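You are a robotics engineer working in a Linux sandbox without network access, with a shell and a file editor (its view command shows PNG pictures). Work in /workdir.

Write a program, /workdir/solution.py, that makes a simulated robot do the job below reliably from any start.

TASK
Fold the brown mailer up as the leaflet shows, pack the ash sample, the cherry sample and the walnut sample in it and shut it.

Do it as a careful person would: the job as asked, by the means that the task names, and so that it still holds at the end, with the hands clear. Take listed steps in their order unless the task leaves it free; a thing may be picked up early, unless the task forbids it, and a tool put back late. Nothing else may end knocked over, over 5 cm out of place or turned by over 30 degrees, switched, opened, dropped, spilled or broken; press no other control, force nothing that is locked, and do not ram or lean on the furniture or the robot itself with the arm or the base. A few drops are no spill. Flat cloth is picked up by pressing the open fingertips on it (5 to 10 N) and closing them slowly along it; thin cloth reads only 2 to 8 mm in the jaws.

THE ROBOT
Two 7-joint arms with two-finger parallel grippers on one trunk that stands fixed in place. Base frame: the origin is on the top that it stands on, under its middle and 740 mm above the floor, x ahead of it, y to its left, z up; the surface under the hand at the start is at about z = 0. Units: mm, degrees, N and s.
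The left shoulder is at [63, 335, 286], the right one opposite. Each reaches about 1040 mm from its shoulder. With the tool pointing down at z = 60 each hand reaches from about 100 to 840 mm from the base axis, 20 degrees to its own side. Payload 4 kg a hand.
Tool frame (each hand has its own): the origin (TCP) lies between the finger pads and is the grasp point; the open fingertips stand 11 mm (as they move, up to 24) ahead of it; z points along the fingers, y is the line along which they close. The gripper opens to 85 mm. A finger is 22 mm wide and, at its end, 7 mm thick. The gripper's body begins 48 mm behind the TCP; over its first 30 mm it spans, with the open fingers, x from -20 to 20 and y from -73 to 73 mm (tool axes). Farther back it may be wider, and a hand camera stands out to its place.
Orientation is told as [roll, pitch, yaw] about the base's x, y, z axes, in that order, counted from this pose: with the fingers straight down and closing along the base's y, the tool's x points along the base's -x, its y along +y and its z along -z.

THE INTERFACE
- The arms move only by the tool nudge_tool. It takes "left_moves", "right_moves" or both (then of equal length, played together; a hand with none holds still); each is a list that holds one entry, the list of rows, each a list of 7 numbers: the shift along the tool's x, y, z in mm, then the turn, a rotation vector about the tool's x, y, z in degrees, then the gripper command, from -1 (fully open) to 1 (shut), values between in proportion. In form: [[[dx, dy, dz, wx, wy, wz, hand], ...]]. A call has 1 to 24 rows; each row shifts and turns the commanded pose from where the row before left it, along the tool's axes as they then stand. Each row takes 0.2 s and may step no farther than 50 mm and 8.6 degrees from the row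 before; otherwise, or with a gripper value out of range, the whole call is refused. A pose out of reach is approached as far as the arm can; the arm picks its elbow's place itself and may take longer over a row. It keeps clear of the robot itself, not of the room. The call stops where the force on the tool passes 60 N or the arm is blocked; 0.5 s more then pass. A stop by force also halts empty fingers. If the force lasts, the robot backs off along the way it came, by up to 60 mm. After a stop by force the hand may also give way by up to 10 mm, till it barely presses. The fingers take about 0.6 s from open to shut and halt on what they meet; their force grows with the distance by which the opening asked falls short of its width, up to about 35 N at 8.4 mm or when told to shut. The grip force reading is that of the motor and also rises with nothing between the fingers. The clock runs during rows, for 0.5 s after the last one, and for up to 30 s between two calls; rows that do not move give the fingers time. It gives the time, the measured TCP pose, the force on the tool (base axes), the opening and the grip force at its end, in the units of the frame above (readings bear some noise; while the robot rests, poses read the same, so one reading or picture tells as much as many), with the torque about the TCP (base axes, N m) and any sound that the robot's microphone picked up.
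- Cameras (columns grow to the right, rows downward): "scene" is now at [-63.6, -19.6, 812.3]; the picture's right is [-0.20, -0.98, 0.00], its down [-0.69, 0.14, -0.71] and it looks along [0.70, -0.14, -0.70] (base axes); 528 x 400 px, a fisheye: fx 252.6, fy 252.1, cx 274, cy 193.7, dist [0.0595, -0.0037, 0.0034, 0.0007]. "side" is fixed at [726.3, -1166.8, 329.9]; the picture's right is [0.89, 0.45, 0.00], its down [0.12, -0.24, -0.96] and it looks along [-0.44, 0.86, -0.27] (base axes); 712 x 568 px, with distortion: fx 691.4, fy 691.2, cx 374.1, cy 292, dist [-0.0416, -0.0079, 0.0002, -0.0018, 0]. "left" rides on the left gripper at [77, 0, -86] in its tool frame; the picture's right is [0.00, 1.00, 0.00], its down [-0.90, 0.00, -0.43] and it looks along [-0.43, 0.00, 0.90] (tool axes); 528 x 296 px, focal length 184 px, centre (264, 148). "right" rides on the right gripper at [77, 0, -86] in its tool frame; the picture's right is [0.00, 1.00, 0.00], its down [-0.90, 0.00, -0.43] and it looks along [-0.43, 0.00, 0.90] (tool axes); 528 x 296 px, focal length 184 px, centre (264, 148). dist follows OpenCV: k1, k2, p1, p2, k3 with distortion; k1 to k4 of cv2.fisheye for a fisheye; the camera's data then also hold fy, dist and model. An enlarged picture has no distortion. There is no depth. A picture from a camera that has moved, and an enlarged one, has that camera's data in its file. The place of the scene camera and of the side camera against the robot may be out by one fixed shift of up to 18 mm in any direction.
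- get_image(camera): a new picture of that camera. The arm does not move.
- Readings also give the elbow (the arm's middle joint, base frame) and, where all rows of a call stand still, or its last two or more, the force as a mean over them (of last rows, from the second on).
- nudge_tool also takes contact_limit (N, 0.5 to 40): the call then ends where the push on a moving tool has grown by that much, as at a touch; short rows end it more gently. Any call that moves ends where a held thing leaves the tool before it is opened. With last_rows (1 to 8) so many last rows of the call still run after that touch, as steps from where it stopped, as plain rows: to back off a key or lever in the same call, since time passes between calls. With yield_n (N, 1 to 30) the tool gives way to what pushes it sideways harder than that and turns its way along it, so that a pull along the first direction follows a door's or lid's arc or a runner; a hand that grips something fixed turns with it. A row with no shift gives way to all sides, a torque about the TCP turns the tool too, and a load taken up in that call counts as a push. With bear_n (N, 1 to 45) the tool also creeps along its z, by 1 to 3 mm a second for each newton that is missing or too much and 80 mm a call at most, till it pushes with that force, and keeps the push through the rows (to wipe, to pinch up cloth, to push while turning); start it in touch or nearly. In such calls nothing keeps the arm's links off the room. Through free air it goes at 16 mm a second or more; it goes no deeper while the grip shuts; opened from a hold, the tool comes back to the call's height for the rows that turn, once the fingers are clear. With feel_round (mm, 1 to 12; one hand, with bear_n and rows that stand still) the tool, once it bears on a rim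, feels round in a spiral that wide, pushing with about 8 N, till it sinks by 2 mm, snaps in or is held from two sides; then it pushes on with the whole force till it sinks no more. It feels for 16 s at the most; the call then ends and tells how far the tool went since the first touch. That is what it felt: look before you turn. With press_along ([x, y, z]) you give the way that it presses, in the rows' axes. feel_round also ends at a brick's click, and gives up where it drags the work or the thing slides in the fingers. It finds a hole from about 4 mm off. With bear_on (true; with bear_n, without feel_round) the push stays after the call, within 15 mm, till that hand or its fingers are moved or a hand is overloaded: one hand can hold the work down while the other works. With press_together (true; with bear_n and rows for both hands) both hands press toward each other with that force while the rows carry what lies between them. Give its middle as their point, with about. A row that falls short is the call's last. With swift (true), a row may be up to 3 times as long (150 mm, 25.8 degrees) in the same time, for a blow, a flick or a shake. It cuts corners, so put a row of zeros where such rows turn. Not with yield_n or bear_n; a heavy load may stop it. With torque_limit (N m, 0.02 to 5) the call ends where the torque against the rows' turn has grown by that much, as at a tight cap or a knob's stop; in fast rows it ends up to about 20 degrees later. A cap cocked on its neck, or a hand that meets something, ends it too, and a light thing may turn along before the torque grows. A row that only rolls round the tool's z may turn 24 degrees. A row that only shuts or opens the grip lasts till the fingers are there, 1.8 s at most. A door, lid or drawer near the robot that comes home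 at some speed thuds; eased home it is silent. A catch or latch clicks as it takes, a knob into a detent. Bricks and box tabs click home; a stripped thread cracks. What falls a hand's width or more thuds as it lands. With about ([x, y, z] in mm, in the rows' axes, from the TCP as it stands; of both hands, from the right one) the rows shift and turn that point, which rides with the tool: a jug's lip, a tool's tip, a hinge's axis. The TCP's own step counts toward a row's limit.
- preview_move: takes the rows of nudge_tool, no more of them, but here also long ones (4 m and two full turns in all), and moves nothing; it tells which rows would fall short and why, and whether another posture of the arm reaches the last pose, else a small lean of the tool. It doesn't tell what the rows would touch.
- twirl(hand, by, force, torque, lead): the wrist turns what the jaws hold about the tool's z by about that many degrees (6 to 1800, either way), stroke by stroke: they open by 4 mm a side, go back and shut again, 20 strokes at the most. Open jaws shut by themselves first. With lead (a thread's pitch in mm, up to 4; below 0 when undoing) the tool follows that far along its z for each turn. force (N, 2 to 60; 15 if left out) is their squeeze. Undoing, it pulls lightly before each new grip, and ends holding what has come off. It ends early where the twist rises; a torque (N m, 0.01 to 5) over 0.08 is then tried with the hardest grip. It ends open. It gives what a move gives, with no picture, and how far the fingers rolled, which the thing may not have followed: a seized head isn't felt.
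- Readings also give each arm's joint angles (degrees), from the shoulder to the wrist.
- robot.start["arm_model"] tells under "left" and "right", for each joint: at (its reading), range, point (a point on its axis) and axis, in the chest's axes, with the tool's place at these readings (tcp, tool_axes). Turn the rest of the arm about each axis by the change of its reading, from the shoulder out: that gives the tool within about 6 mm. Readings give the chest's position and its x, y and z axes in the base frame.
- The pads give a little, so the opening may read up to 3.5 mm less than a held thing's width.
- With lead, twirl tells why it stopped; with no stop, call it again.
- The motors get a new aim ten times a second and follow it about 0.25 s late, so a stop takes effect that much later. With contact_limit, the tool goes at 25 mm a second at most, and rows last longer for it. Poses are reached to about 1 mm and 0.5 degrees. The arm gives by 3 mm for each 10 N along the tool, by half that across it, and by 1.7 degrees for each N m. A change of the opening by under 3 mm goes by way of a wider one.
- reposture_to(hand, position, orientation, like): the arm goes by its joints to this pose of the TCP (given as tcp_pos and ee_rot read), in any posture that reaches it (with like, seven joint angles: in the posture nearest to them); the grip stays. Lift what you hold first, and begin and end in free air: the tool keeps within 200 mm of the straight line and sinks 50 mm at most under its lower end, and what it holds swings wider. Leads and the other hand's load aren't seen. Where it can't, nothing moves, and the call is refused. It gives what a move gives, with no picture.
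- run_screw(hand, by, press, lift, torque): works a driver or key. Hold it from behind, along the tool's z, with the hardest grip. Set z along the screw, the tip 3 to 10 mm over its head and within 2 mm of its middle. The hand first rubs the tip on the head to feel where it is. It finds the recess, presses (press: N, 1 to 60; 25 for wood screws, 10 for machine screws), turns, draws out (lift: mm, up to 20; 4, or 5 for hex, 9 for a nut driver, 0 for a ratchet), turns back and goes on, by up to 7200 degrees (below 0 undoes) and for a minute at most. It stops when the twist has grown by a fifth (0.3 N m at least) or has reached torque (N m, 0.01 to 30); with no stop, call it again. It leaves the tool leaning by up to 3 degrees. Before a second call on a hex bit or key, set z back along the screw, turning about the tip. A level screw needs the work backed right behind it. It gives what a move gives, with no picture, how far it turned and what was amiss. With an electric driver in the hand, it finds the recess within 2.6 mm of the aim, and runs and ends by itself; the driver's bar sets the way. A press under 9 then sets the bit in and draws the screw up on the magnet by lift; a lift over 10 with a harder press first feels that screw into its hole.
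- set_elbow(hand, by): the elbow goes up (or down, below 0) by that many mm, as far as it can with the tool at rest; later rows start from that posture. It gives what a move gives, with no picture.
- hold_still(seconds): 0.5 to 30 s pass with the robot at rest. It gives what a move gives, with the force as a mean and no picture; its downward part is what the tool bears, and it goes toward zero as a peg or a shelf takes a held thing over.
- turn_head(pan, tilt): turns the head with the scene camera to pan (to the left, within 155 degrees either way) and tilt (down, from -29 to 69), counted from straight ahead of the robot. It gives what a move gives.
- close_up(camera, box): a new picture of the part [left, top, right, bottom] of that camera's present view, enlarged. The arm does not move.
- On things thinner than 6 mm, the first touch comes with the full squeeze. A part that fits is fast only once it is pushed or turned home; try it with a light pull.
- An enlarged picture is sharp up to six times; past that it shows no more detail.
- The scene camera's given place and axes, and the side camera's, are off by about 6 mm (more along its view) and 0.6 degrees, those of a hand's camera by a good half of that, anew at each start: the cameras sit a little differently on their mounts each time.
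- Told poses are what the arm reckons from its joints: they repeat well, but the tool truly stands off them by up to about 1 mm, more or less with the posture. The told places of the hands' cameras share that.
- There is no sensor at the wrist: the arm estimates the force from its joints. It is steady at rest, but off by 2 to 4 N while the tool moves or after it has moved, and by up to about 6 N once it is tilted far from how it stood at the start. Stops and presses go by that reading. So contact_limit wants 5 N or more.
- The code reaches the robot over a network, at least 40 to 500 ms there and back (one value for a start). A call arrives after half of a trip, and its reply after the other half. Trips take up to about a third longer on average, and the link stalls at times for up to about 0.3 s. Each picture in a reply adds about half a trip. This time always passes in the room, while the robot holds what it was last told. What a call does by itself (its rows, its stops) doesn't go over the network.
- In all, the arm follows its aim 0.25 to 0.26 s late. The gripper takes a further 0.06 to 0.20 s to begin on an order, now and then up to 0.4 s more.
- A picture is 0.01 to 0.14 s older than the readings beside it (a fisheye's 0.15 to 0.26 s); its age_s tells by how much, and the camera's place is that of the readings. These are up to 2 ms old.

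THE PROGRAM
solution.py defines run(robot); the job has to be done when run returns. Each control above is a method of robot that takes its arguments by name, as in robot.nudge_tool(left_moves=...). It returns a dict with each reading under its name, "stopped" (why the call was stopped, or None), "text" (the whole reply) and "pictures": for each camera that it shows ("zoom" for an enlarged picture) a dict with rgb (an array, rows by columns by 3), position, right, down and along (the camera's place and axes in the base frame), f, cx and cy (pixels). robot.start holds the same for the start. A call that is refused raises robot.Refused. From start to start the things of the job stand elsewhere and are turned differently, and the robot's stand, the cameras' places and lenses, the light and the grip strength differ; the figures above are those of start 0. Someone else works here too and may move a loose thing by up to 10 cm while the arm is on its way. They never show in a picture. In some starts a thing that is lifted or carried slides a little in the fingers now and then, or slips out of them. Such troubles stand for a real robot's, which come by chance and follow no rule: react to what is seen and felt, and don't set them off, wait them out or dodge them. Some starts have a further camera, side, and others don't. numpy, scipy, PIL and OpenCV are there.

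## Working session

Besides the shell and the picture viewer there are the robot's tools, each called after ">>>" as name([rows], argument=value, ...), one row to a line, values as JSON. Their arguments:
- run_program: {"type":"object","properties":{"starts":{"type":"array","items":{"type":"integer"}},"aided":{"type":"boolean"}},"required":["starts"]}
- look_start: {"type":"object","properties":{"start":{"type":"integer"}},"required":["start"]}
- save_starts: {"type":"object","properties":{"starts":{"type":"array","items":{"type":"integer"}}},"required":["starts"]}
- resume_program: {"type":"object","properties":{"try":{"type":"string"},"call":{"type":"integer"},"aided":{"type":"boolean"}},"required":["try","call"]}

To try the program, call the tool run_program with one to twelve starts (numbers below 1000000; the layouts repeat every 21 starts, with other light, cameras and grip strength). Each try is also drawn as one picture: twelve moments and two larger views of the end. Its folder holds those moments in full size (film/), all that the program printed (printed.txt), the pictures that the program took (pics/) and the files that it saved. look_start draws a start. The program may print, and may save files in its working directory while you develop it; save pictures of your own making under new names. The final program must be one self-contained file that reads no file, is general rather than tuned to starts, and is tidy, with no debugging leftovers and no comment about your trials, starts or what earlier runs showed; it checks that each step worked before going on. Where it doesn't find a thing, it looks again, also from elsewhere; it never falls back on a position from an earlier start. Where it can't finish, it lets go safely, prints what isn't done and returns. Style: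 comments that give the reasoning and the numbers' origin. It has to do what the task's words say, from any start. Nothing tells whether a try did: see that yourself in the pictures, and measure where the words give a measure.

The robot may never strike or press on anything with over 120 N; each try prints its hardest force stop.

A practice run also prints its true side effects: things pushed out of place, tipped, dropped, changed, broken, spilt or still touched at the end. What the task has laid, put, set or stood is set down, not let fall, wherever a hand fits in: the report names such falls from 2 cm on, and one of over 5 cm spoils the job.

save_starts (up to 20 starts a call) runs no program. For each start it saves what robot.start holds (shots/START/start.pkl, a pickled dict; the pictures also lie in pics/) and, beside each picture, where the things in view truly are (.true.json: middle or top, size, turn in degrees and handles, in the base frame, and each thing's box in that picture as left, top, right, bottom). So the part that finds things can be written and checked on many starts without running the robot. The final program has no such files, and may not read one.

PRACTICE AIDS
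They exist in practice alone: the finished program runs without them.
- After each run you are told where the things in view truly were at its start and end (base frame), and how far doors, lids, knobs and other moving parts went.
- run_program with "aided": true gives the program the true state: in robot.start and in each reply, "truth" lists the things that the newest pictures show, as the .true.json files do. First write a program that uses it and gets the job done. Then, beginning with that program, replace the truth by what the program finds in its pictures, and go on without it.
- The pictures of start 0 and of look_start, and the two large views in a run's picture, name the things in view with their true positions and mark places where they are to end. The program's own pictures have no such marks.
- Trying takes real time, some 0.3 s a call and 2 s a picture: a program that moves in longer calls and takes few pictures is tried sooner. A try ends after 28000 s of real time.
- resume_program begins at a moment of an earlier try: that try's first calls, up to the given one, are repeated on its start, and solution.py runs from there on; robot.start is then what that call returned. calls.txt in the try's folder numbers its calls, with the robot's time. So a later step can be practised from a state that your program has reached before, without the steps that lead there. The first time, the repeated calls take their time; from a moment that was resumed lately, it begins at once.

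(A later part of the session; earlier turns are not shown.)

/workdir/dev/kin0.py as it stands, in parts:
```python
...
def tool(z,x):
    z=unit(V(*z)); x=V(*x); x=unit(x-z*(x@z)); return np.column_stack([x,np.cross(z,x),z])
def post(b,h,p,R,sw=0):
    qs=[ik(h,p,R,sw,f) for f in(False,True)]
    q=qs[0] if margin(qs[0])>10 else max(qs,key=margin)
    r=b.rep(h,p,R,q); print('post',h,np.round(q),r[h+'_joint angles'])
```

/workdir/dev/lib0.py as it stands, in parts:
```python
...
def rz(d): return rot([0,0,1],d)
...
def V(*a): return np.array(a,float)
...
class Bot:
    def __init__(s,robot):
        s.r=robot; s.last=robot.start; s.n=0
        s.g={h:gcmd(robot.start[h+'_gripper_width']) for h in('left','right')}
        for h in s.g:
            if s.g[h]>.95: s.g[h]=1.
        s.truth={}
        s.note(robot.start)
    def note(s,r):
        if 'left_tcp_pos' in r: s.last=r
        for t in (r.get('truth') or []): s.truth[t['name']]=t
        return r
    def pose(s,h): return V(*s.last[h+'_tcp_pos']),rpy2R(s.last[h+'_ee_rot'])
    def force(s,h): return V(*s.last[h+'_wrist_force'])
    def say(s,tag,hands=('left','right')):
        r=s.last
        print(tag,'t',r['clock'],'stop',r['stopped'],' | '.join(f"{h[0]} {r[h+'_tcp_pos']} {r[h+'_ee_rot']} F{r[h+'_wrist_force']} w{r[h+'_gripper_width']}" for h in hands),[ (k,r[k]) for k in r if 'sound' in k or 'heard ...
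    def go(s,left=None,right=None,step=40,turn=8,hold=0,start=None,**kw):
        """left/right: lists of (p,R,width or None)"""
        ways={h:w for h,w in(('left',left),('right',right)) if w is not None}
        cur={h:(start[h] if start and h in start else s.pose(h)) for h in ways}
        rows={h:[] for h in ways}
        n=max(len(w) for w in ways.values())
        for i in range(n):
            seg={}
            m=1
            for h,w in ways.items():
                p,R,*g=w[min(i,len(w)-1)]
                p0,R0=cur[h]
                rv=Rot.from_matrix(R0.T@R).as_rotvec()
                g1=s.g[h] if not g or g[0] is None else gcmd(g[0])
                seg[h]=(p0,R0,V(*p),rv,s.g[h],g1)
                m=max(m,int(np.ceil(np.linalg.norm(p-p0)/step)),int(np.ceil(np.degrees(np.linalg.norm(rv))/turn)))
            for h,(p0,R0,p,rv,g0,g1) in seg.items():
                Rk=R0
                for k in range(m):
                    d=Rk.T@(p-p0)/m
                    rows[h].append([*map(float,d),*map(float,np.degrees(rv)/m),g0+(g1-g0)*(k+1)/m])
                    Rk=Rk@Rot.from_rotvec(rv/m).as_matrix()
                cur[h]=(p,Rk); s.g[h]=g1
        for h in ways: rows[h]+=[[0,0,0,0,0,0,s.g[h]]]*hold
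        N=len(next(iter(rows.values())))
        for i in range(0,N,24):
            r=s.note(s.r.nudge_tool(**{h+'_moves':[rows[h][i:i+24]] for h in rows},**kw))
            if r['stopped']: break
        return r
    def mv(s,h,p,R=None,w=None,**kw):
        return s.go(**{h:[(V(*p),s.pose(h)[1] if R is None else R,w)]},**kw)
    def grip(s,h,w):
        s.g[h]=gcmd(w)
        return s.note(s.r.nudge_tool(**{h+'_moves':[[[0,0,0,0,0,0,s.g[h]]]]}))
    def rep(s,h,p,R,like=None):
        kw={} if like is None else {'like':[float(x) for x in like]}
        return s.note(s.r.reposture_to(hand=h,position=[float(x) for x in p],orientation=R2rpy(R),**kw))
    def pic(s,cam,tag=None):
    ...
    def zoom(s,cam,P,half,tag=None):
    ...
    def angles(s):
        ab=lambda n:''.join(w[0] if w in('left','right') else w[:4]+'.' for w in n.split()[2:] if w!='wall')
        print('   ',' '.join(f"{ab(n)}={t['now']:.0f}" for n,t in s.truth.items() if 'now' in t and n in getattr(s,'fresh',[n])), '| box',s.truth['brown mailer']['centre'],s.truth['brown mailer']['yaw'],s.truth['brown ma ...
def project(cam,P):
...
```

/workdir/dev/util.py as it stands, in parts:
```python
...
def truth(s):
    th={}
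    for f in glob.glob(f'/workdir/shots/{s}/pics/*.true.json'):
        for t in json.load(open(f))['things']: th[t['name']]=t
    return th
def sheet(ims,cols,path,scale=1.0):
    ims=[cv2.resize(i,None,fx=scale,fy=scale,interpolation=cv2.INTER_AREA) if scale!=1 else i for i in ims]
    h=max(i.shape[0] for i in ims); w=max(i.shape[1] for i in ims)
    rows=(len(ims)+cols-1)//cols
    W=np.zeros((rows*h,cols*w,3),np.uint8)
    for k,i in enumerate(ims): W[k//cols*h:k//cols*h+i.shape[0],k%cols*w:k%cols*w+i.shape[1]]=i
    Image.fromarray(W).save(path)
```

View /workdir/pics/sheet.png

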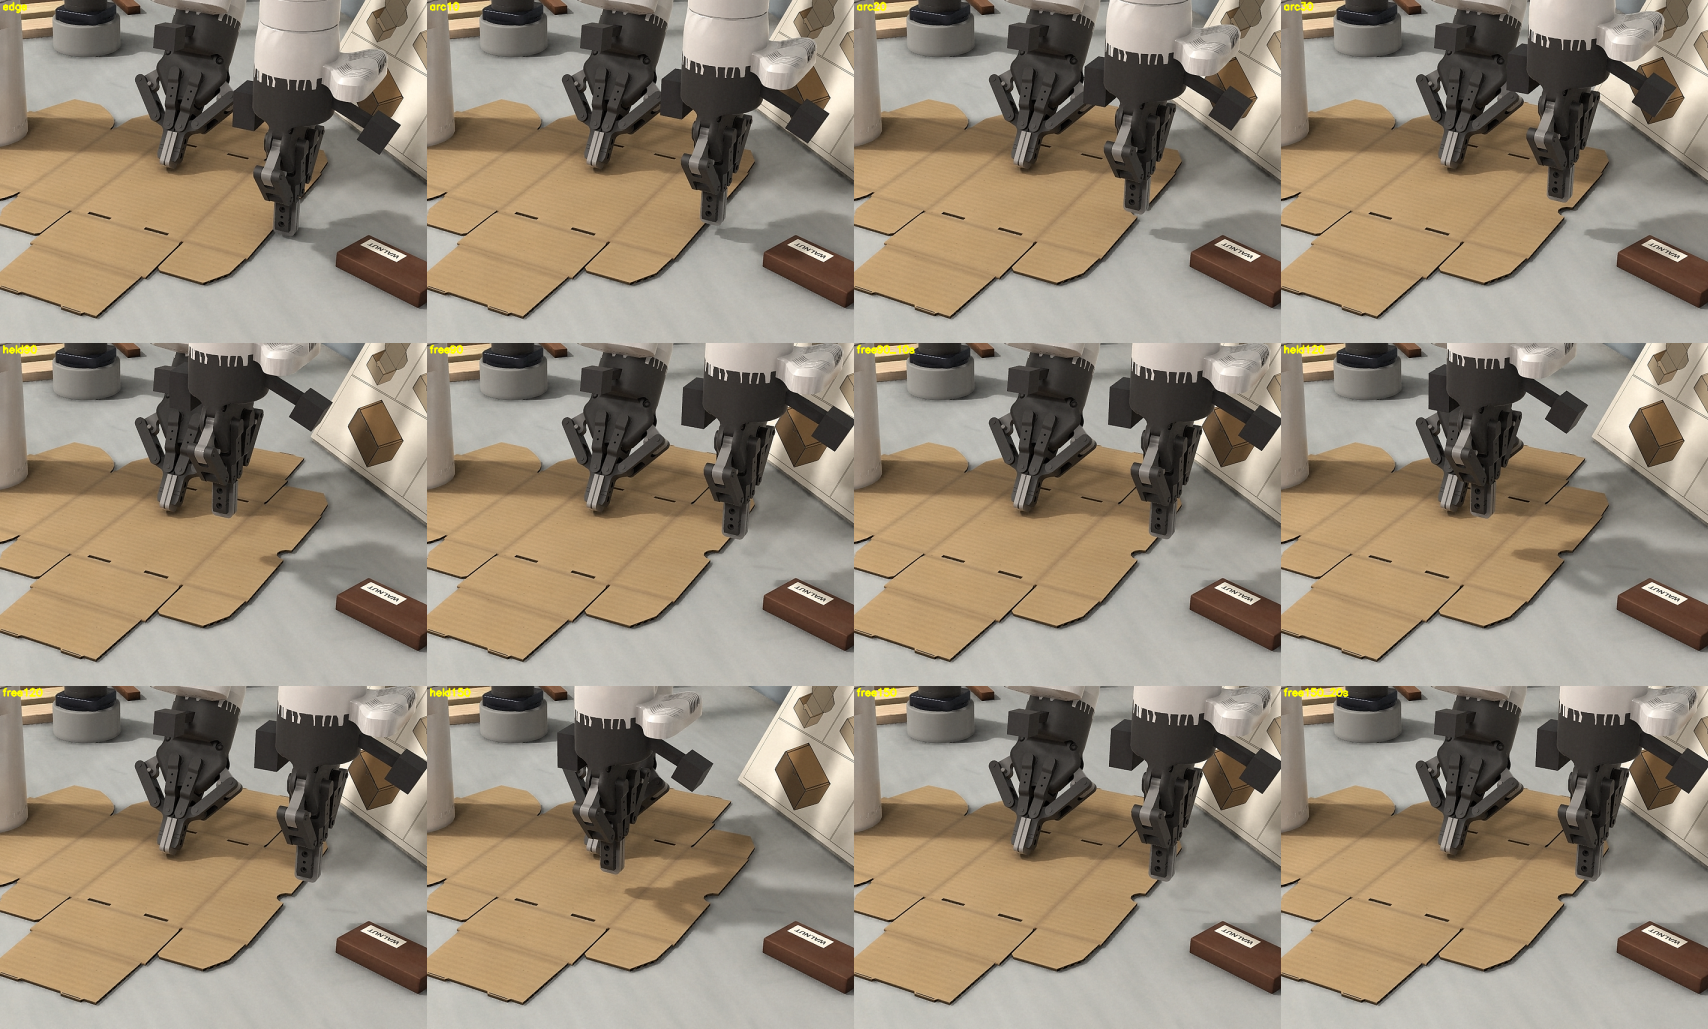

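```bash
cd /workdir; python3 - <<'E'
s=open('dev/lib0.py').read()
s=s.replace("        s.truth={}\n","        s.truth={}; s.cmd={h:s.pose(h) for h in s.g}\n")
s=s.replace("cur={h:(start[h] if start and h in start else s.pose(h)) for h in ways}","cur=dict(s.cmd); begin=dict(s.cmd)")
s=s.replace("""            if r['stopped']: break
        return r""","""            if r['stopped']: break
        for h in ways:
            s.cmd[h]=cur[h]
            if r['stopped'] or 'yield_n' in kw or 'out of reach' in r['text']:
                p,R=s.pose(h); s.cmd[h]=(p,R)
                if r['stopped'] and 'as far along' in r['stopped'] and n==1:
                    d=cur[h][0]-begin[h][0]; d/=np.linalg.norm(d)+1e-9
                    s.cmd[h]=(begin[h][0]+d*((p-begin[h][0])@d),cur[h][1])
                if 'out of reach' in r['text']: print('REACH',[l for l in r['text'].split(chr(10)) if 'out of reach' in l])
        return r""")
s=s.replace("s.pose(h)[1] if R is None","s.cmd[h][1] if R is None")
s=s.replace("        return s.note(s.r.reposture_to(","        s.cmd[h]=(V(*p),R)\n        return s.note(s.r.reposture_to(")
s=s.replace("""        print(tag,'t',r['clock'],'stop',r['stopped'],' | '.join(f"{h[0]} {r[h+'_tcp_pos']} {r[h+'_ee_rot']} F{r[h+'_wrist_force']} w{r[h+'_gripper_width']}" for h in hands),[ (k,r[k]) for k in r if 'sound' in k or 'heard' in k])""",
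"""        f=lambda v:' '.join(f'{x:.1f}' for x in v)
        O,M=getattr(s,'frame',(V(0,0,0),np.eye(3)))
        print(tag,f"t{r['clock']:.0f}",(r['stopped'] or '')[11:60],' | '.join(f"{h[0]} {f((s.pose(h)[0]-O)@M)} F {f(s.force(h)@M)} w{r[h+'_gripper_width']:.0f}" for h in hands),*[ (k,r[k]) for k in r if 'sound' in k or 'hear' in k or 'micro' in k])""")
s=s.replace("if 'now' in t and n in","if 'now' in t and abs(t['now'])>1.5 and n in")
s+='''
import os,re
def variant():
    for k in range(100):
        try: os.close(os.open(f'/tmp/var_{RUNID}_{k}',os.O_CREAT|os.O_EXCL)); return k
        except FileExistsError: pass
'''
open('dev/lib0.py','w').write(s)
E
cat > mk.sh <<'E'
#!/bin/bash
cd /workdir; (echo "RUNID=$(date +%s)"; cat "$@") > solution.py; python3 -m py_compile solution.py
E
cat > dev/e2.py <<'E'
def run(robot):
    b=Bot(robot); k=variant(); print('variant',k,os.getcwd(),time.time())
    t=b.truth['brown mailer']; C=V(*t['centre'][:2],0); M=rz(t['yaw']); U,W,Z=M.T; b.frame=(C,M)
    B=lambda u,v,z:C+M@V(u,v,z)
    def look(tag):
        b.zoom('side',B(0,-40,40),220,tag); b.angles()
    RL=tool(-Z*np.cos(.6)-U*np.sin(.6),-U)
    RR=tool(-Z,-W)
    b.grip('left',0); b.grip('right',0)
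    post(b,'right',B(-40,-150,200),RR)
    b.mv('left',b.pose('left')[0]*V(1,1,0)+V(0,0,340))
    post(b,'left',B(50,20,300),RL)
    b.go(left=[(B(50,20,40),RL)],right=[(B(-40,-150,40),RR)])
    b.mv('left',B(50,20,10),RL,contact_limit=6)
    b.mv('left',b.cmd['left'][0]-4.5*Z); b.say('hold')
    z0=23.8
    pre=[2,3.5,5][k%3]
    b.go(right=[(B(-40,-150,z0+.7),RR),(B(-40,-141+pre,z0+.7),RR)],step=5); b.say('edge')
    def arc(a): 
        a=np.radians(a); return B(-40,-141+pre+68.5*(1-np.cos(a)),z0+.7+68.5*np.sin(a))
    for a0,a1 in((0,10),(10,25)):
        b.go(right=[(arc(a),RR) for a in np.linspace(a0,a1,8)[1:]]); b.say(f'arc{a1}'); look(f'arc{a1}')
    def push(a,r=50):
        a=np.radians(a); return B(-40,-61.5-r*np.cos(a)-11-1.5,z0+1.5+r*np.sin(a))
    b.go(right=[(push(a,62),RR) for a in (30,45,60,75,90)],step=8,hold=2); b.say('90'); look('held90')
    b.go(right=[(B(-40,-160,z0+50),RR)],step=15); look('free90')
    b.go(right=[(B(-40,-160,z0+5),RR)]+[(push(a),RR) for a in (10,30,45,60,75,90,100,110,120,135,150)],step=15,hold=2); b.say('150'); look('held150')
    b.go(right=[(push(120),RR),(push(90),RR),(B(-40,-160,z0+50),RR)],step=15); look('free150')
    print(time.time())
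E
./mk.sh dev/lib0.py dev/kin0.py dev/e2.py
cat > sh.py <<'E'
import sys,glob,os; sys.path.insert(0,'/workdir/dev')
from util import *
# usage: sh.py [-N | run] [cols] [scale] [first] [last]
a=sys.argv[1:]
al=sorted(glob.glob('/workdir/runs/*'))
ds=al[-1:] if not a or a[0]=='-' else al[int(a[0]):] if a[0][0]=='-' else [glob.glob(f'/workdir/runs/{x}*')[0] for x in a[0].split(',')]
fs=[]
for d in ds:
    f=sorted(glob.glob(d+'/s[0-9][0-9]*_*.png'))
    if len(a)>3: f=f[int(a[3]):int(a[4]) if len(a)>4 else None]
    fs+=f
print(ds,len(fs))
sheet([np.array(Image.open(f).convert('RGB')) for f in fs],int(a[1]) if len(a)>1 else 3,'/workdir/pics/sheet.png',float(a[2]) if len(a)>2 else .7)
E
cat > pr.sh <<'E'
#!/bin/bash
for d in $(ls -d /workdir/runs/* | tail -${1:-1}); do echo "== $d"; cut -c1-${2:-220} $d/printed.txt; done
E
```

```text
(no output)
```

>>> run_program(starts=[4,25,46], aided=true)

```text
start 4: the program ran to its end; ended at 42 s after 21 calls; force stops 0; side effects: sample box is still touched; picture: runs/005_start4/film.png
truly, at the start (base frame, mm): brown mailer middle [315.0, -347.0, 2.0], turned 89.0 degrees; ash sample middle [493.0, -685.0, 8.0], turned -119.0 degrees; brown mailer inside top [311.0, -347.0, 3.0], turned 89.0 degrees; cherry sample middle [687.0, -565.0, 8.0], turned 4.0 degrees; walnut sample middle [568.0, -421.0, 8.0], turned 159.0 degrees; brown mailer left front ear middle [407.0, -476.0, 2.0], turned to -0.0 degrees (shut 90.0, open 0.0); brown mailer front wall middle [411.0, -349.0, 2.0], turned to 0.0 degrees (shut 90.0, open 0.0); brown mailer left outer wall middle [313.0, -485.0, 2.0], turned to 0.0 degrees (shut 90.0, open 0.0); brown mailer left wall top middle [312.0, -523.0, 2.0], turned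 to 0.0 degrees (shut 90.0, open 0.0); brown mailer left inner wall middle [311.0, -560.0, 2.0], turned to 0.0 degrees (shut 90.0, open 0.0); leaflet middle [581.0, -117.0, 133.0], turned -43.0 degrees; brown mailer right inner wall middle [319.0, -134.0, 2.0], turned to 0.0 degrees (shut 90.0, open 0.0); brown mailer left back ear middle [218.0, -473.0, 2.0], turned to 0.0 degrees (shut 90.0, open 0.0); brown mailer right wall top middle [319.0, -171.0, 2.0], turned to 0.0 degrees (shut 90.0, open 0.0); brown mailer right front ear middle [412.0, -221.0, 2.0], turned to -0.0 degrees (shut 90.0, open 0.0); brown mailer back wall middle [219.0, -345.0, 2.0], turned to -0.0 degrees (shut 90.0, open 0.0)
truly, at the end (base frame, mm): brown mailer middle [313.0, -348.0, 2.0], turned 88.0 degrees; ash sample middle [493.0, -685.0, 8.0], turned -119.0 degrees; brown mailer inside top [309.0, -348.0, 3.0], turned 88.0 degrees; cherry sample middle [687.0, -565.0, 8.0], turned 4.0 degrees; walnut sample middle [568.0, -421.0, 8.0], turned 159.0 degrees; brown mailer right outer wall middle [317.0, -211.0, 2.0], turned to 0.0 degrees (shut 90.0, open 0.0); brown mailer back wall middle [217.0, -345.0, 2.0], turned to 0.0 degrees (shut 90.0, open 0.0); brown mailer front wall middle [408.0, -352.0, 2.0], turned to 0.8 degrees (shut 90.0, open 0.0); brown mailer right back ear middle [222.0, -218.0, 2.0], turned to 0.0 degrees (shut 90.0, open 0.0); brown mailer right wall top middle [319.0, -173.0, 2.0], turned to -0.0 degrees (shut 90.0, open 0.0); brown mailer left front ear middle [403.0, -479.0, 2.0], turned to 0.0 degrees (shut 90.0, open 0.0); brown mailer right front ear middle [412.0, -224.0, 2.0], turned to 0.0 degrees (shut 90.0, open 0.0); brown mailer right inner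 wall middle [320.0, -135.0, 2.0], turned to -0.0 degrees (shut 90.0, open 0.0); brown mailer lid middle [122.0, -342.0, 2.0], turned to -0.0 degrees (shut 90.0, open 0.0); brown mailer right lid wing middle [126.0, -224.0, 2.0], turned to 0.0 degrees (shut 90.0, open 0.0); brown mailer left outer wall middle [308.0, -486.0, 2.0], turned to 0.0 degrees (shut 90.0, open 0.0)
truly, parts that move: brown mailer left front ear turns from 90 (shut) to 0 (open) degrees: -0 at the start, -0 to -0 on the way, 0 at the end; brown mailer front wall turns from 90 (shut) to 0 (open) degrees: 0 at the start, 0 to 0.8 on the way, 0.8 at the end; brown mailer left outer wall turns from 90 (shut) to 0 (open) degrees: 0 at the start, 0 to 0 on the way, 0 at the end; brown mailer left wall top turns from 90 (shut) to 0 (open) degrees: 0 at the start, 0 to 0 on the way, -0 at the end; brown mailer left inner wall turns from 90 (shut) to 0 (open) degrees: 0 at the start, 0 to 0 on the way, 0 at the end; brown mailer right inner wall turns from 90 (shut) to 0 (open) degrees: 0 at the start, 0 to 0 on the way, -0 at the end; brown mailer left back ear turns from 90 (shut) to 0 (open) degrees: 0 at the start, 0 to 0 on the way, 0 at the end; brown mailer right wall top turns from 90 (shut) to 0 (open) degrees: 0 at the start, 0 to 0 on the way, -0 at the end
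variant 1 /workdir/runs/005_start4 1798052777.0838099
post right [ -8.  20.   0. 103.   0.  57.   7.] [-7.0, 20.2, 1.9, 102.8, -0.6, 57.2, 8.3]
post left [ 62.  30.   0.  77. -23.  44.  42.] [61.5, 30.1, -0.7, 77.4, -22.8, 43.7, 41.8]
hold t22  l 49.7 19.7 28.1 F 0.9 -0.9 5.1 w0 | r -40.0 -149.8 40.2 F -0.7 -0.4 -0.5 w0
edge t24  l 49.2 20.9 28.5 F -0.8 0.2 3.6 w0 | r -41.5 -138.9 24.9 F -2.2 -3.7 0.0 w0
arc10 t26  l 49.0 21.1 28.4 F 0.7 0.7 5.5 w0 | r -40.0 -135.7 37.0 F -1.3 0.5 -0.3 w0
     | box [313.0, -348.0, 2.0] 88.0 0
arc25 t28  l 49.0 21.1 28.4 F 0.6 0.6 5.7 w0 | r -40.1 -131.0 53.7 F -1.9 -1.1 -0.5 w0
     | box [313.0, -348.0, 2.0] 88.0 0
90 t32  l 48.9 21.0 28.4 F 0.4 1.0 5.7 w0 | r -40.4 -73.5 88.0 F -1.2 -1.6 -1.0 w0
     | box [313.0, -348.0, 2.0] 88.0 0
     | box [313.0, -348.0, 2.0] 88.0 0
150 t39  l 48.9 21.0 28.4 F 0.9 1.4 6.0 w0 | r -40.8 -29.8 51.3 F -0.8 -2.3 0.3 w0
     | box [313.0, -348.0, 2.0] 88.0 0
     | box [313.0, -348.0, 2.0] 88.0 0
1798052858.6486478

start 25: the program ran to its end; ended at 41 s after 21 calls; force stops 0; side effects: sample box is still touched; picture: runs/005_start25/film.png
truly, at the start (base frame, mm): brown mailer middle [315.0, -347.0, 2.0], turned 89.0 degrees; ash sample middle [493.0, -685.0, 8.0], turned -119.0 degrees; brown mailer inside top [311.0, -347.0, 3.0], turned 89.0 degrees; cherry sample middle [687.0, -565.0, 8.0], turned 4.0 degrees; walnut sample middle [568.0, -421.0, 8.0], turned 159.0 degrees; brown mailer left front ear middle [408.0, -476.0, 2.0], turned to -0.0 degrees (shut 90.0, open 0.0); leaflet middle [581.0, -116.0, 133.0], turned -43.0 degrees; brown mailer left outer wall middle [313.0, -485.0, 2.0], turned to 0.0 degrees (shut 90.0, open 0.0); brown mailer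 left wall top middle [312.0, -523.0, 2.0], turned to 0.0 degrees (shut 90.0, open 0.0); brown mailer front wall middle [411.0, -349.0, 2.0], turned to 0.0 degrees (shut 90.0, open 0.0); brown mailer left inner wall middle [311.0, -560.0, 2.0], turned to 0.0 degrees (shut 90.0, open 0.0); brown mailer right inner wall middle [319.0, -134.0, 2.0], turned to 0.0 degrees (shut 90.0, open 0.0); brown mailer right wall top middle [319.0, -171.0, 2.0], turned to 0.0 degrees (shut 90.0, open 0.0); brown mailer left back ear middle [218.0, -473.0, 2.0], turned to 0.0 degrees (shut 90.0, open 0.0); brown mailer right outer wall middle [318.0, -209.0, 2.0], turned to 0.0 degrees (shut 90.0, open 0.0); brown mailer right front ear middle [412.0, -221.0, 2.0], turned to -0.0 degrees (shut 90.0, open 0.0)
truly, at the end (base frame, mm): brown mailer middle [314.0, -347.0, 2.0], turned 88.0 degrees; ash sample middle [493.0, -685.0, 8.0], turned -119.0 degrees; brown mailer inside top [310.0, -347.0, 3.0], turned 88.0 degrees; cherry sample middle [687.0, -565.0, 8.0], turned 4.0 degrees; walnut sample middle [533.0, -486.0, 8.0], turned 158.0 degrees; brown mailer right outer wall middle [318.0, -209.0, 2.0], turned to 0.0 degrees (shut 90.0, open 0.0); brown mailer back wall middle [218.0, -345.0, 2.0], turned to 0.0 degrees (shut 90.0, open 0.0); brown mailer front wall middle [410.0, -350.0, 2.0], turned to 0.9 degrees (shut 90.0, open 0.0); brown mailer right back ear middle [223.0, -217.0, 2.0], turned to 0.0 degrees (shut 90.0, open 0.0); brown mailer right wall top middle [319.0, -172.0, 2.0], turned to -0.0 degrees (shut 90.0, open 0.0); brown mailer left front ear middle [405.0, -478.0, 2.0], turned to -0.0 degrees (shut 90.0, open 0.0); brown mailer right front ear middle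 [413.0, -223.0, 2.0], turned to 0.0 degrees (shut 90.0, open 0.0); brown mailer right inner wall middle [320.0, -134.0, 2.0], turned to -0.0 degrees (shut 90.0, open 0.0); brown mailer lid middle [124.0, -342.0, 2.0], turned to -0.0 degrees (shut 90.0, open 0.0); brown mailer right lid wing middle [127.0, -224.0, 2.0], turned to 0.0 degrees (shut 90.0, open 0.0); brown mailer left outer wall middle [310.0, -485.0, 2.0], turned to 0.0 degrees (shut 90.0, open 0.0)
truly, parts that move: brown mailer left front ear turns from 90 (shut) to 0 (open) degrees: -0 at the start, -0 to -0 on the way, -0 at the end; brown mailer left outer wall turns from 90 (shut) to 0 (open) degrees: 0 at the start, 0 to 0 on the way, 0 at the end; brown mailer left wall top turns from 90 (shut) to 0 (open) degrees: 0 at the start, 0 to 0 on the way, -0 at the end; brown mailer front wall turns from 90 (shut) to 0 (open) degrees: 0 at the start, 0 to 0.9 on the way, 0.9 at the end; brown mailer left inner wall turns from 90 (shut) to 0 (open) degrees: 0 at the start, 0 to 0 on the way, 0 at the end; brown mailer right inner wall turns from 90 (shut) to 0 (open) degrees: 0 at the start, 0 to 0 on the way, -0 at the end; brown mailer right wall top turns from 90 (shut) to 0 (open) degrees: 0 at the start, 0 to 0 on the way, -0 at the end; brown mailer left back ear turns from 90 (shut) to 0 (open) degrees: 0 at the start, 0 to 0 on the way, 0 at the end
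variant 0 /workdir/runs/005_start25 1798052776.0677094
post right [ -8.  20.   0. 103.   0.  57.   7.] [-7.7, 20.2, 1.1, 102.8, -0.3, 57.0, 7.7]
post left [ 62.  30.   0.  77. -23.  44.  42.] [60.1, 30.4, -3.3, 77.1, -20.2, 43.6, 39.5]
hold t21  l 49.4 19.7 28.8 F 0.5 2.5 4.9 w0 | r -40.1 -149.8 39.8 F -1.4 1.5 1.1 w0
edge t23  l 49.5 19.9 28.8 F 0.8 2.9 4.8 w0 | r -40.5 -140.2 24.8 F 0.0 -2.8 1.3 w0
arc10 t25  l 49.4 20.5 28.6 F 0.7 2.7 4.8 w0 | r -39.6 -137.1 36.5 F -1.2 0.1 0.3 w0
     | box [314.0, -347.0, 2.0] 88.0 0
arc25 t27  l 49.4 20.5 28.6 F 0.9 2.5 5.0 w0 | r -39.8 -132.2 53.2 F -0.6 0.4 0.5 w0
     | box [314.0, -347.0, 2.0] 88.0 0
90 t31  l 49.4 20.5 28.6 F 0.8 2.4 4.7 w0 | r -39.4 -74.1 87.6 F 0.1 0.4 0.3 w0
     | box [314.0, -347.0, 2.0] 88.0 0
     | box [314.0, -347.0, 2.0] 88.0 0
150 t38  l 49.4 20.4 28.6 F 0.6 2.7 4.6 w0 | r -39.1 -29.5 50.3 F -1.6 0.2 0.4 w0
     | box [314.0, -347.0, 2.0] 88.0 0
     | box [314.0, -347.0, 2.0] 88.0 0
1798052855.332859

start 46: the program ran to its end; ended at 46 s after 21 calls; force stops 0; side effects: sample box is still touched; picture: runs/005_start46/film.png
truly, at the start (base frame, mm): brown mailer middle [315.0, -347.0, 2.0], turned 89.0 degrees; ash sample middle [493.0, -685.0, 8.0], turned -119.0 degrees; brown mailer inside top [311.0, -347.0, 3.0], turned 89.0 degrees; cherry sample middle [687.0, -565.0, 8.0], turned 4.0 degrees; walnut sample middle [568.0, -421.0, 8.0], turned 159.0 degrees; brown mailer left front ear middle [407.0, -476.0, 2.0], turned to -0.0 degrees (shut 90.0, open 0.0); leaflet middle [581.0, -117.0, 133.0], turned -43.0 degrees; brown mailer left inner wall middle [311.0, -560.0, 2.0], turned to 0.0 degrees (shut 90.0, open 0.0); brown mailer left wall top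 middle [312.0, -523.0, 2.0], turned to 0.0 degrees (shut 90.0, open 0.0); brown mailer left outer wall middle [313.0, -485.0, 2.0], turned to 0.0 degrees (shut 90.0, open 0.0); brown mailer right inner wall middle [319.0, -134.0, 2.0], turned to 0.0 degrees (shut 90.0, open 0.0); brown mailer front wall middle [411.0, -349.0, 2.0], turned to 0.0 degrees (shut 90.0, open 0.0); brown mailer right wall top middle [319.0, -171.0, 2.0], turned to 0.0 degrees (shut 90.0, open 0.0); brown mailer right outer wall middle [318.0, -209.0, 2.0], turned to 0.0 degrees (shut 90.0, open 0.0); brown mailer right front ear middle [412.0, -221.0, 2.0], turned to -0.0 degrees (shut 90.0, open 0.0); brown mailer left back ear middle [218.0, -473.0, 2.0], turned to 0.0 degrees (shut 90.0, open 0.0)
truly, at the end (base frame, mm): brown mailer middle [310.0, -348.0, 2.0], turned 88.0 degrees; ash sample middle [493.0, -685.0, 8.0], turned -119.0 degrees; brown mailer inside top [306.0, -347.0, 3.0], turned 88.0 degrees; cherry sample middle [687.0, -565.0, 8.0], turned 4.0 degrees; walnut sample middle [568.0, -421.0, 8.0], turned 159.0 degrees; brown mailer right outer wall middle [316.0, -210.0, 2.0], turned to 0.0 degrees (shut 90.0, open 0.0); brown mailer back wall middle [214.0, -344.0, 2.0], turned to 0.0 degrees (shut 90.0, open 0.0); brown mailer front wall middle [406.0, -352.0, 2.0], turned to 0.7 degrees (shut 90.0, open 0.0); brown mailer right back ear middle [221.0, -216.0, 2.0], turned to 0.0 degrees (shut 90.0, open 0.0); brown mailer right wall top middle [318.0, -172.0, 2.0], turned to -0.0 degrees (shut 90.0, open 0.0); brown mailer left front ear middle [400.0, -479.0, 2.0], turned to -0.0 degrees (shut 90.0, open 0.0); brown mailer right front ear middle [410.0, -224.0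, 2.0], turned to 0.0 degrees (shut 90.0, open 0.0); brown mailer right inner wall middle [319.0, -135.0, 2.0], turned to -0.0 degrees (shut 90.0, open 0.0); brown mailer lid middle [120.0, -340.0, 2.0], turned to -0.0 degrees (shut 90.0, open 0.0); brown mailer right lid wing middle [124.0, -222.0, 2.0], turned to 0.0 degrees (shut 90.0, open 0.0); brown mailer left outer wall middle [305.0, -485.0, 2.0], turned to 0.0 degrees (shut 90.0, open 0.0)
truly, parts that move: brown mailer left front ear turns from 90 (shut) to 0 (open) degrees: -0 at the start, -0 to -0 on the way, -0 at the end; brown mailer left inner wall turns from 90 (shut) to 0 (open) degrees: 0 at the start, 0 to 0 on the way, 0 at the end; brown mailer left wall top turns from 90 (shut) to 0 (open) degrees: 0 at the start, 0 to 0 on the way, 0 at the end; brown mailer left outer wall turns from 90 (shut) to 0 (open) degrees: 0 at the start, 0 to 0 on the way, 0 at the end; brown mailer right inner wall turns from 90 (shut) to 0 (open) degrees: 0 at the start, 0 to 0 on the way, -0 at the end; brown mailer front wall turns from 90 (shut) to 0 (open) degrees: 0 at the start, 0 to 0.8 on the way, 0.7 at the end; brown mailer right wall top turns from 90 (shut) to 0 (open) degrees: 0 at the start, 0 to 0 on the way, -0 at the end; brown mailer right outer wall turns from 90 (shut) to 0 (open) degrees: 0 at the start, 0 to 0 on the way, 0 at the end
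variant 2 /workdir/runs/005_start46 1798052777.628048
post right [ -8.  20.   0. 103.   0.  57.   7.] [-9.7, 20.2, -1.6, 102.7, 0.8, 57.2, 6.6]
post left [ 62.  30.   0.  77. -23.  44.  42.] [61.7, 30.0, -0.6, 77.6, -22.8, 43.6, 41.4]
hold t23  l 49.5 20.2 27.9 F 4.3 0.5 7.7 w0 | r -39.9 -149.9 40.2 F 0.1 0.1 -0.9 w0
edge t25  l 49.2 20.9 28.2 F 4.2 -0.2 7.1 w0 | r -40.4 -138.0 25.4 F -1.0 -4.1 -0.1 w0
arc10 t27  l 49.0 21.1 28.0 F 3.8 0.7 8.3 w0 | r -39.6 -134.3 36.1 F 1.3 0.0 -1.0 w0
     | box [310.0, -348.0, 2.0] 88.0 0
arc25 t30  l 49.0 21.1 28.0 F 3.7 1.0 8.4 w0 | r -39.2 -129.2 54.1 F 0.3 0.1 -1.1 w0
     | box [310.0, -348.0, 2.0] 88.0 0
90 t34  l 49.0 21.0 28.0 F 3.7 1.5 8.2 w0 | r -39.9 -73.6 87.8 F 0.8 0.0 -1.3 w0
     | box [310.0, -348.0, 2.0] 88.0 0
     | box [310.0, -348.0, 2.0] 88.0 0
150 t42  l 48.9 21.0 28.0 F 4.0 0.9 7.7 w0 | r -39.4 -29.5 51.0 F 1.0 -0.1 -0.8 w0
     | box [310.0, -348.0, 2.0] 88.0 0
     | box [310.0, -348.0, 2.0] 88.0 0
1798052866.3060062
```

```bash
cd /workdir; python3 sh.py -3 6 .45; ./pr.sh 3
```

```text
['/workdir/runs/005_start25', '/workdir/runs/005_start4', '/workdir/runs/005_start46'] 18
== /workdir/runs/005_start25
variant 0 /workdir/runs/005_start25 1798052776.0677094
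post right [ -8.  20.   0. 103.   0.  57.   7.] [-7.7, 20.2, 1.1, 102.8, -0.3, 57.0, 7.7]
post left [ 62.  30.   0.  77. -23.  44.  42.] [60.1, 30.4, -3.3, 77.1, -20.2, 43.6, 39.5]
hold t21  l 49.4 19.7 28.8 F 0.5 2.5 4.9 w0 | r -40.1 -149.8 39.8 F -1.4 1.5 1.1 w0
edge t23  l 49.5 19.9 28.8 F 0.8 2.9 4.8 w0 | r -40.5 -140.2 24.8 F 0.0 -2.8 1.3 w0
arc10 t25  l 49.4 20.5 28.6 F 0.7 2.7 4.8 w0 | r -39.6 -137.1 36.5 F -1.2 0.1 0.3 w0
     | box [314.0, -347.0, 2.0] 88.0 0
arc25 t27  l 49.4 20.5 28.6 F 0.9 2.5 5.0 w0 | r -39.8 -132.2 53.2 F -0.6 0.4 0.5 w0
     | box [314.0, -347.0, 2.0] 88.0 0
90 t31  l 49.4 20.5 28.6 F 0.8 2.4 4.7 w0 | r -39.4 -74.1 87.6 F 0.1 0.4 0.3 w0
     | box [314.0, -347.0, 2.0] 88.0 0
     | box [314.0, -347.0, 2.0] 88.0 0
150 t38  l 49.4 20.4 28.6 F 0.6 2.7 4.6 w0 | r -39.1 -29.5 50.3 F -1.6 0.2 0.4 w0
     | box [314.0, -347.0, 2.0] 88.0 0
     | box [314.0, -347.0, 2.0] 88.0 0
1798052855.332859
== /workdir/runs/005_start4
variant 1 /workdir/runs/005_start4 1798052777.0838099
post right [ -8.  20.   0. 103.   0.  57.   7.] [-7.0, 20.2, 1.9, 102.8, -0.6, 57.2, 8.3]
post left [ 62.  30.   0.  77. -23.  44.  42.] [61.5, 30.1, -0.7, 77.4, -22.8, 43.7, 41.8]
hold t22  l 49.7 19.7 28.1 F 0.9 -0.9 5.1 w0 | r -40.0 -149.8 40.2 F -0.7 -0.4 -0.5 w0
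edge t24  l 49.2 20.9 28.5 F -0.8 0.2 3.6 w0 | r -41.5 -138.9 24.9 F -2.2 -3.7 0.0 w0
arc10 t26  l 49.0 21.1 28.4 F 0.7 0.7 5.5 w0 | r -40.0 -135.7 37.0 F -1.3 0.5 -0.3 w0
     | box [313.0, -348.0, 2.0] 88.0 0
arc25 t28  l 49.0 21.1 28.4 F 0.6 0.6 5.7 w0 | r -40.1 -131.0 53.7 F -1.9 -1.1 -0.5 w0
     | box [313.0, -348.0, 2.0] 88.0 0
90 t32  l 48.9 21.0 28.4 F 0.4 1.0 5.7 w0 | r -40.4 -73.5 88.0 F -1.2 -1.6 -1.0 w0
     | box [313.0, -348.0, 2.0] 88.0 0
     | box [313.0, -348.0, 2.0] 88.0 0
150 t39  l 48.9 21.0 28.4 F 0.9 1.4 6.0 w0 | r -40.8 -29.8 51.3 F -0.8 -2.3 0.3 w0
     | box [313.0, -348.0, 2.0] 88.0 0
     | box [313.0, -348.0, 2.0] 88.0 0
1798052858.6486478
== /workdir/runs/005_start46
variant 2 /workdir/runs/005_start46 1798052777.628048
post right [ -8.  20.   0. 103.   0.  57.   7.] [-9.7, 20.2, -1.6, 102.7, 0.8, 57.2, 6.6]
post left [ 62.  30.   0.  77. -23.  44.  42.] [61.7, 30.0, -0.6, 77.6, -22.8, 43.6, 41.4]
hold t23  l 49.5 20.2 27.9 F 4.3 0.5 7.7 w0 | r -39.9 -149.9 40.2 F 0.1 0.1 -0.9 w0
edge t25  l 49.2 20.9 28.2 F 4.2 -0.2 7.1 w0 | r -40.4 -138.0 25.4 F -1.0 -4.1 -0.1 w0
arc10 t27  l 49.0 21.1 28.0 F 3.8 0.7 8.3 w0 | r -39.6 -134.3 36.1 F 1.3 0.0 -1.0 w0
     | box [310.0, -348.0, 2.0] 88.0 0
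arc25 t30  l 49.0 21.1 28.0 F 3.7 1.0 8.4 w0 | r -39.2 -129.2 54.1 F 0.3 0.1 -1.1 w0
     | box [310.0, -348.0, 2.0] 88.0 0
90 t34  l 49.0 21.0 28.0 F 3.7 1.5 8.2 w0 | r -39.9 -73.6 87.8 F 0.8 0.0 -1.3 w0
     | box [310.0, -348.0, 2.0] 88.0 0
     | box [310.0, -348.0, 2.0] 88.0 0
150 t42  l 48.9 21.0 28.0 F 4.0 0.9 7.7 w0 | r -39.4 -29.5 51.0 F 1.0 -0.1 -0.8 w0
     | box [310.0, -348.0, 2.0] 88.0 0
     | box [310.0, -348.0, 2.0] 88.0 0
1798052866.3060062
```

View /workdir/pics/sheet.png

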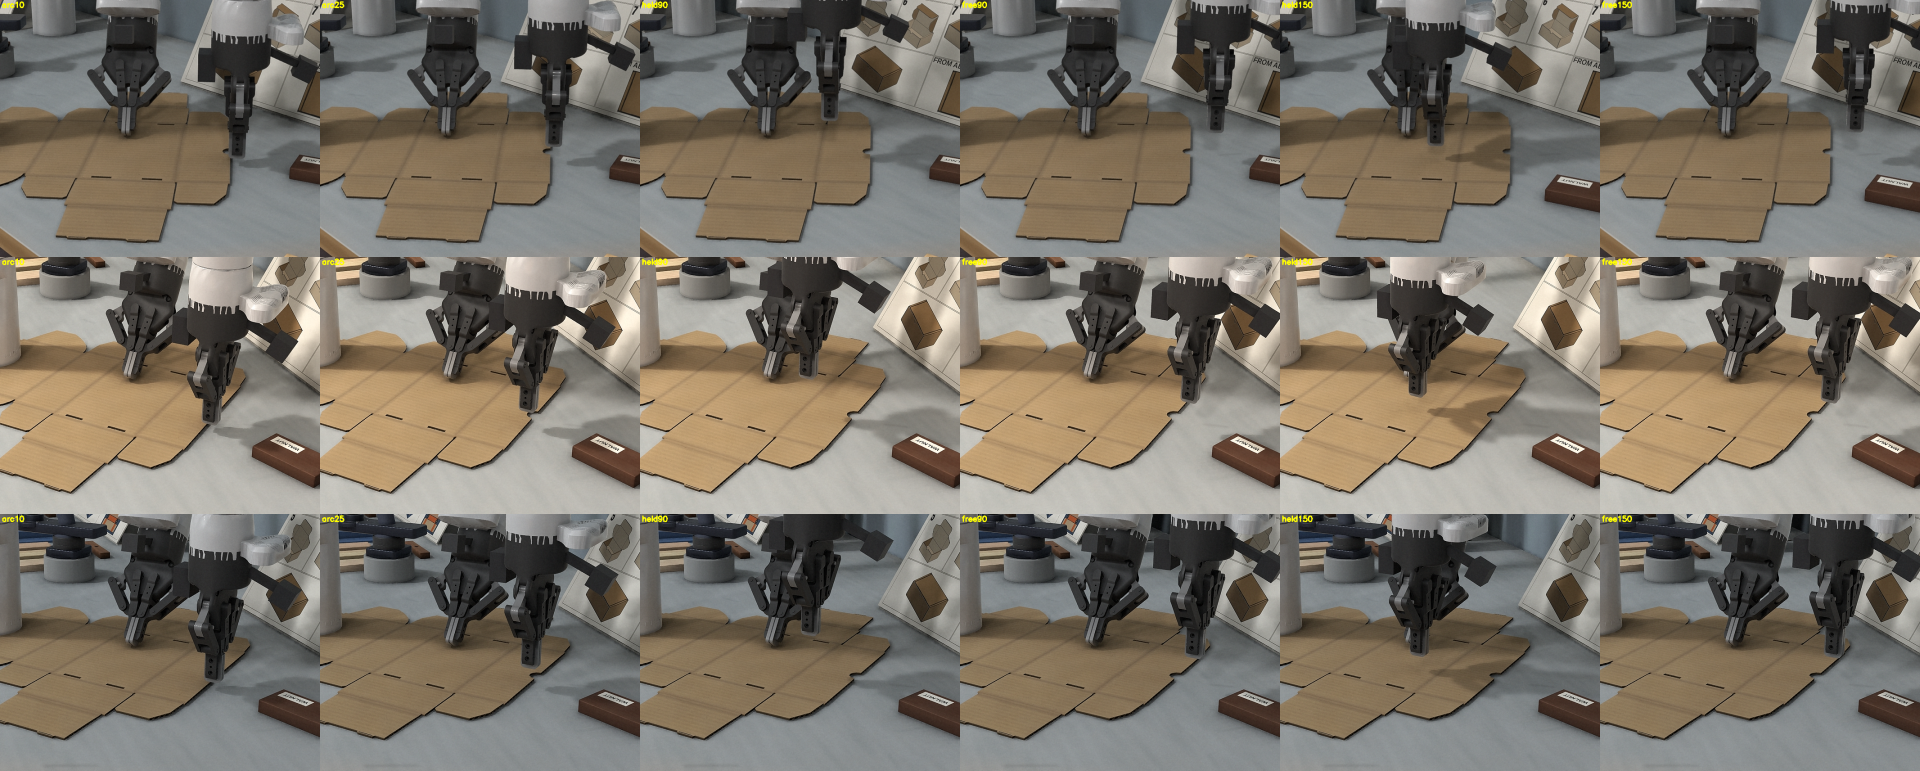

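```bash
cd /workdir; cat >> dev/lib0.py <<'E'
def print(*a):
    with open('log.txt','a') as f: f.write(' '.join(str(x) for x in a)+'\n')
def hold(b,h,n):
    R=b.cmd[h][1]
    r=b.note(b.r.nudge_tool(**{h+'_moves':[[[0,0,0,0,0,0,b.g[h]]]*4]},bear_n=n,bear_on=True,press_along=[float(x) for x in R.T@V(0,0,-1)]))
E
sed -i 's/printed.txt/log.txt/' pr.sh
python3 - <<'E'
s=open('/workdir/dev/e2.py').read()
s=s.replace("b.mv('left',b.cmd['left'][0]-4.5*Z); b.say('hold')","hold(b,'left',30); b.say('hold')")
s=s.replace("pre=[2,3.5,5][k%3]","pre=[4,8][k%2]")
s=s.replace("z0+.7","z0-.2")
s=s.replace("for a0,a1 in((0,10),(10,25)):","for a0,a1 in((0,2),(2,5),(5,10),(10,25)):")
open('/workdir/dev/e2.py','w').write(s)
E
./mk.sh dev/lib0.py dev/kin0.py dev/e2.py
```

```text
(no output)
```

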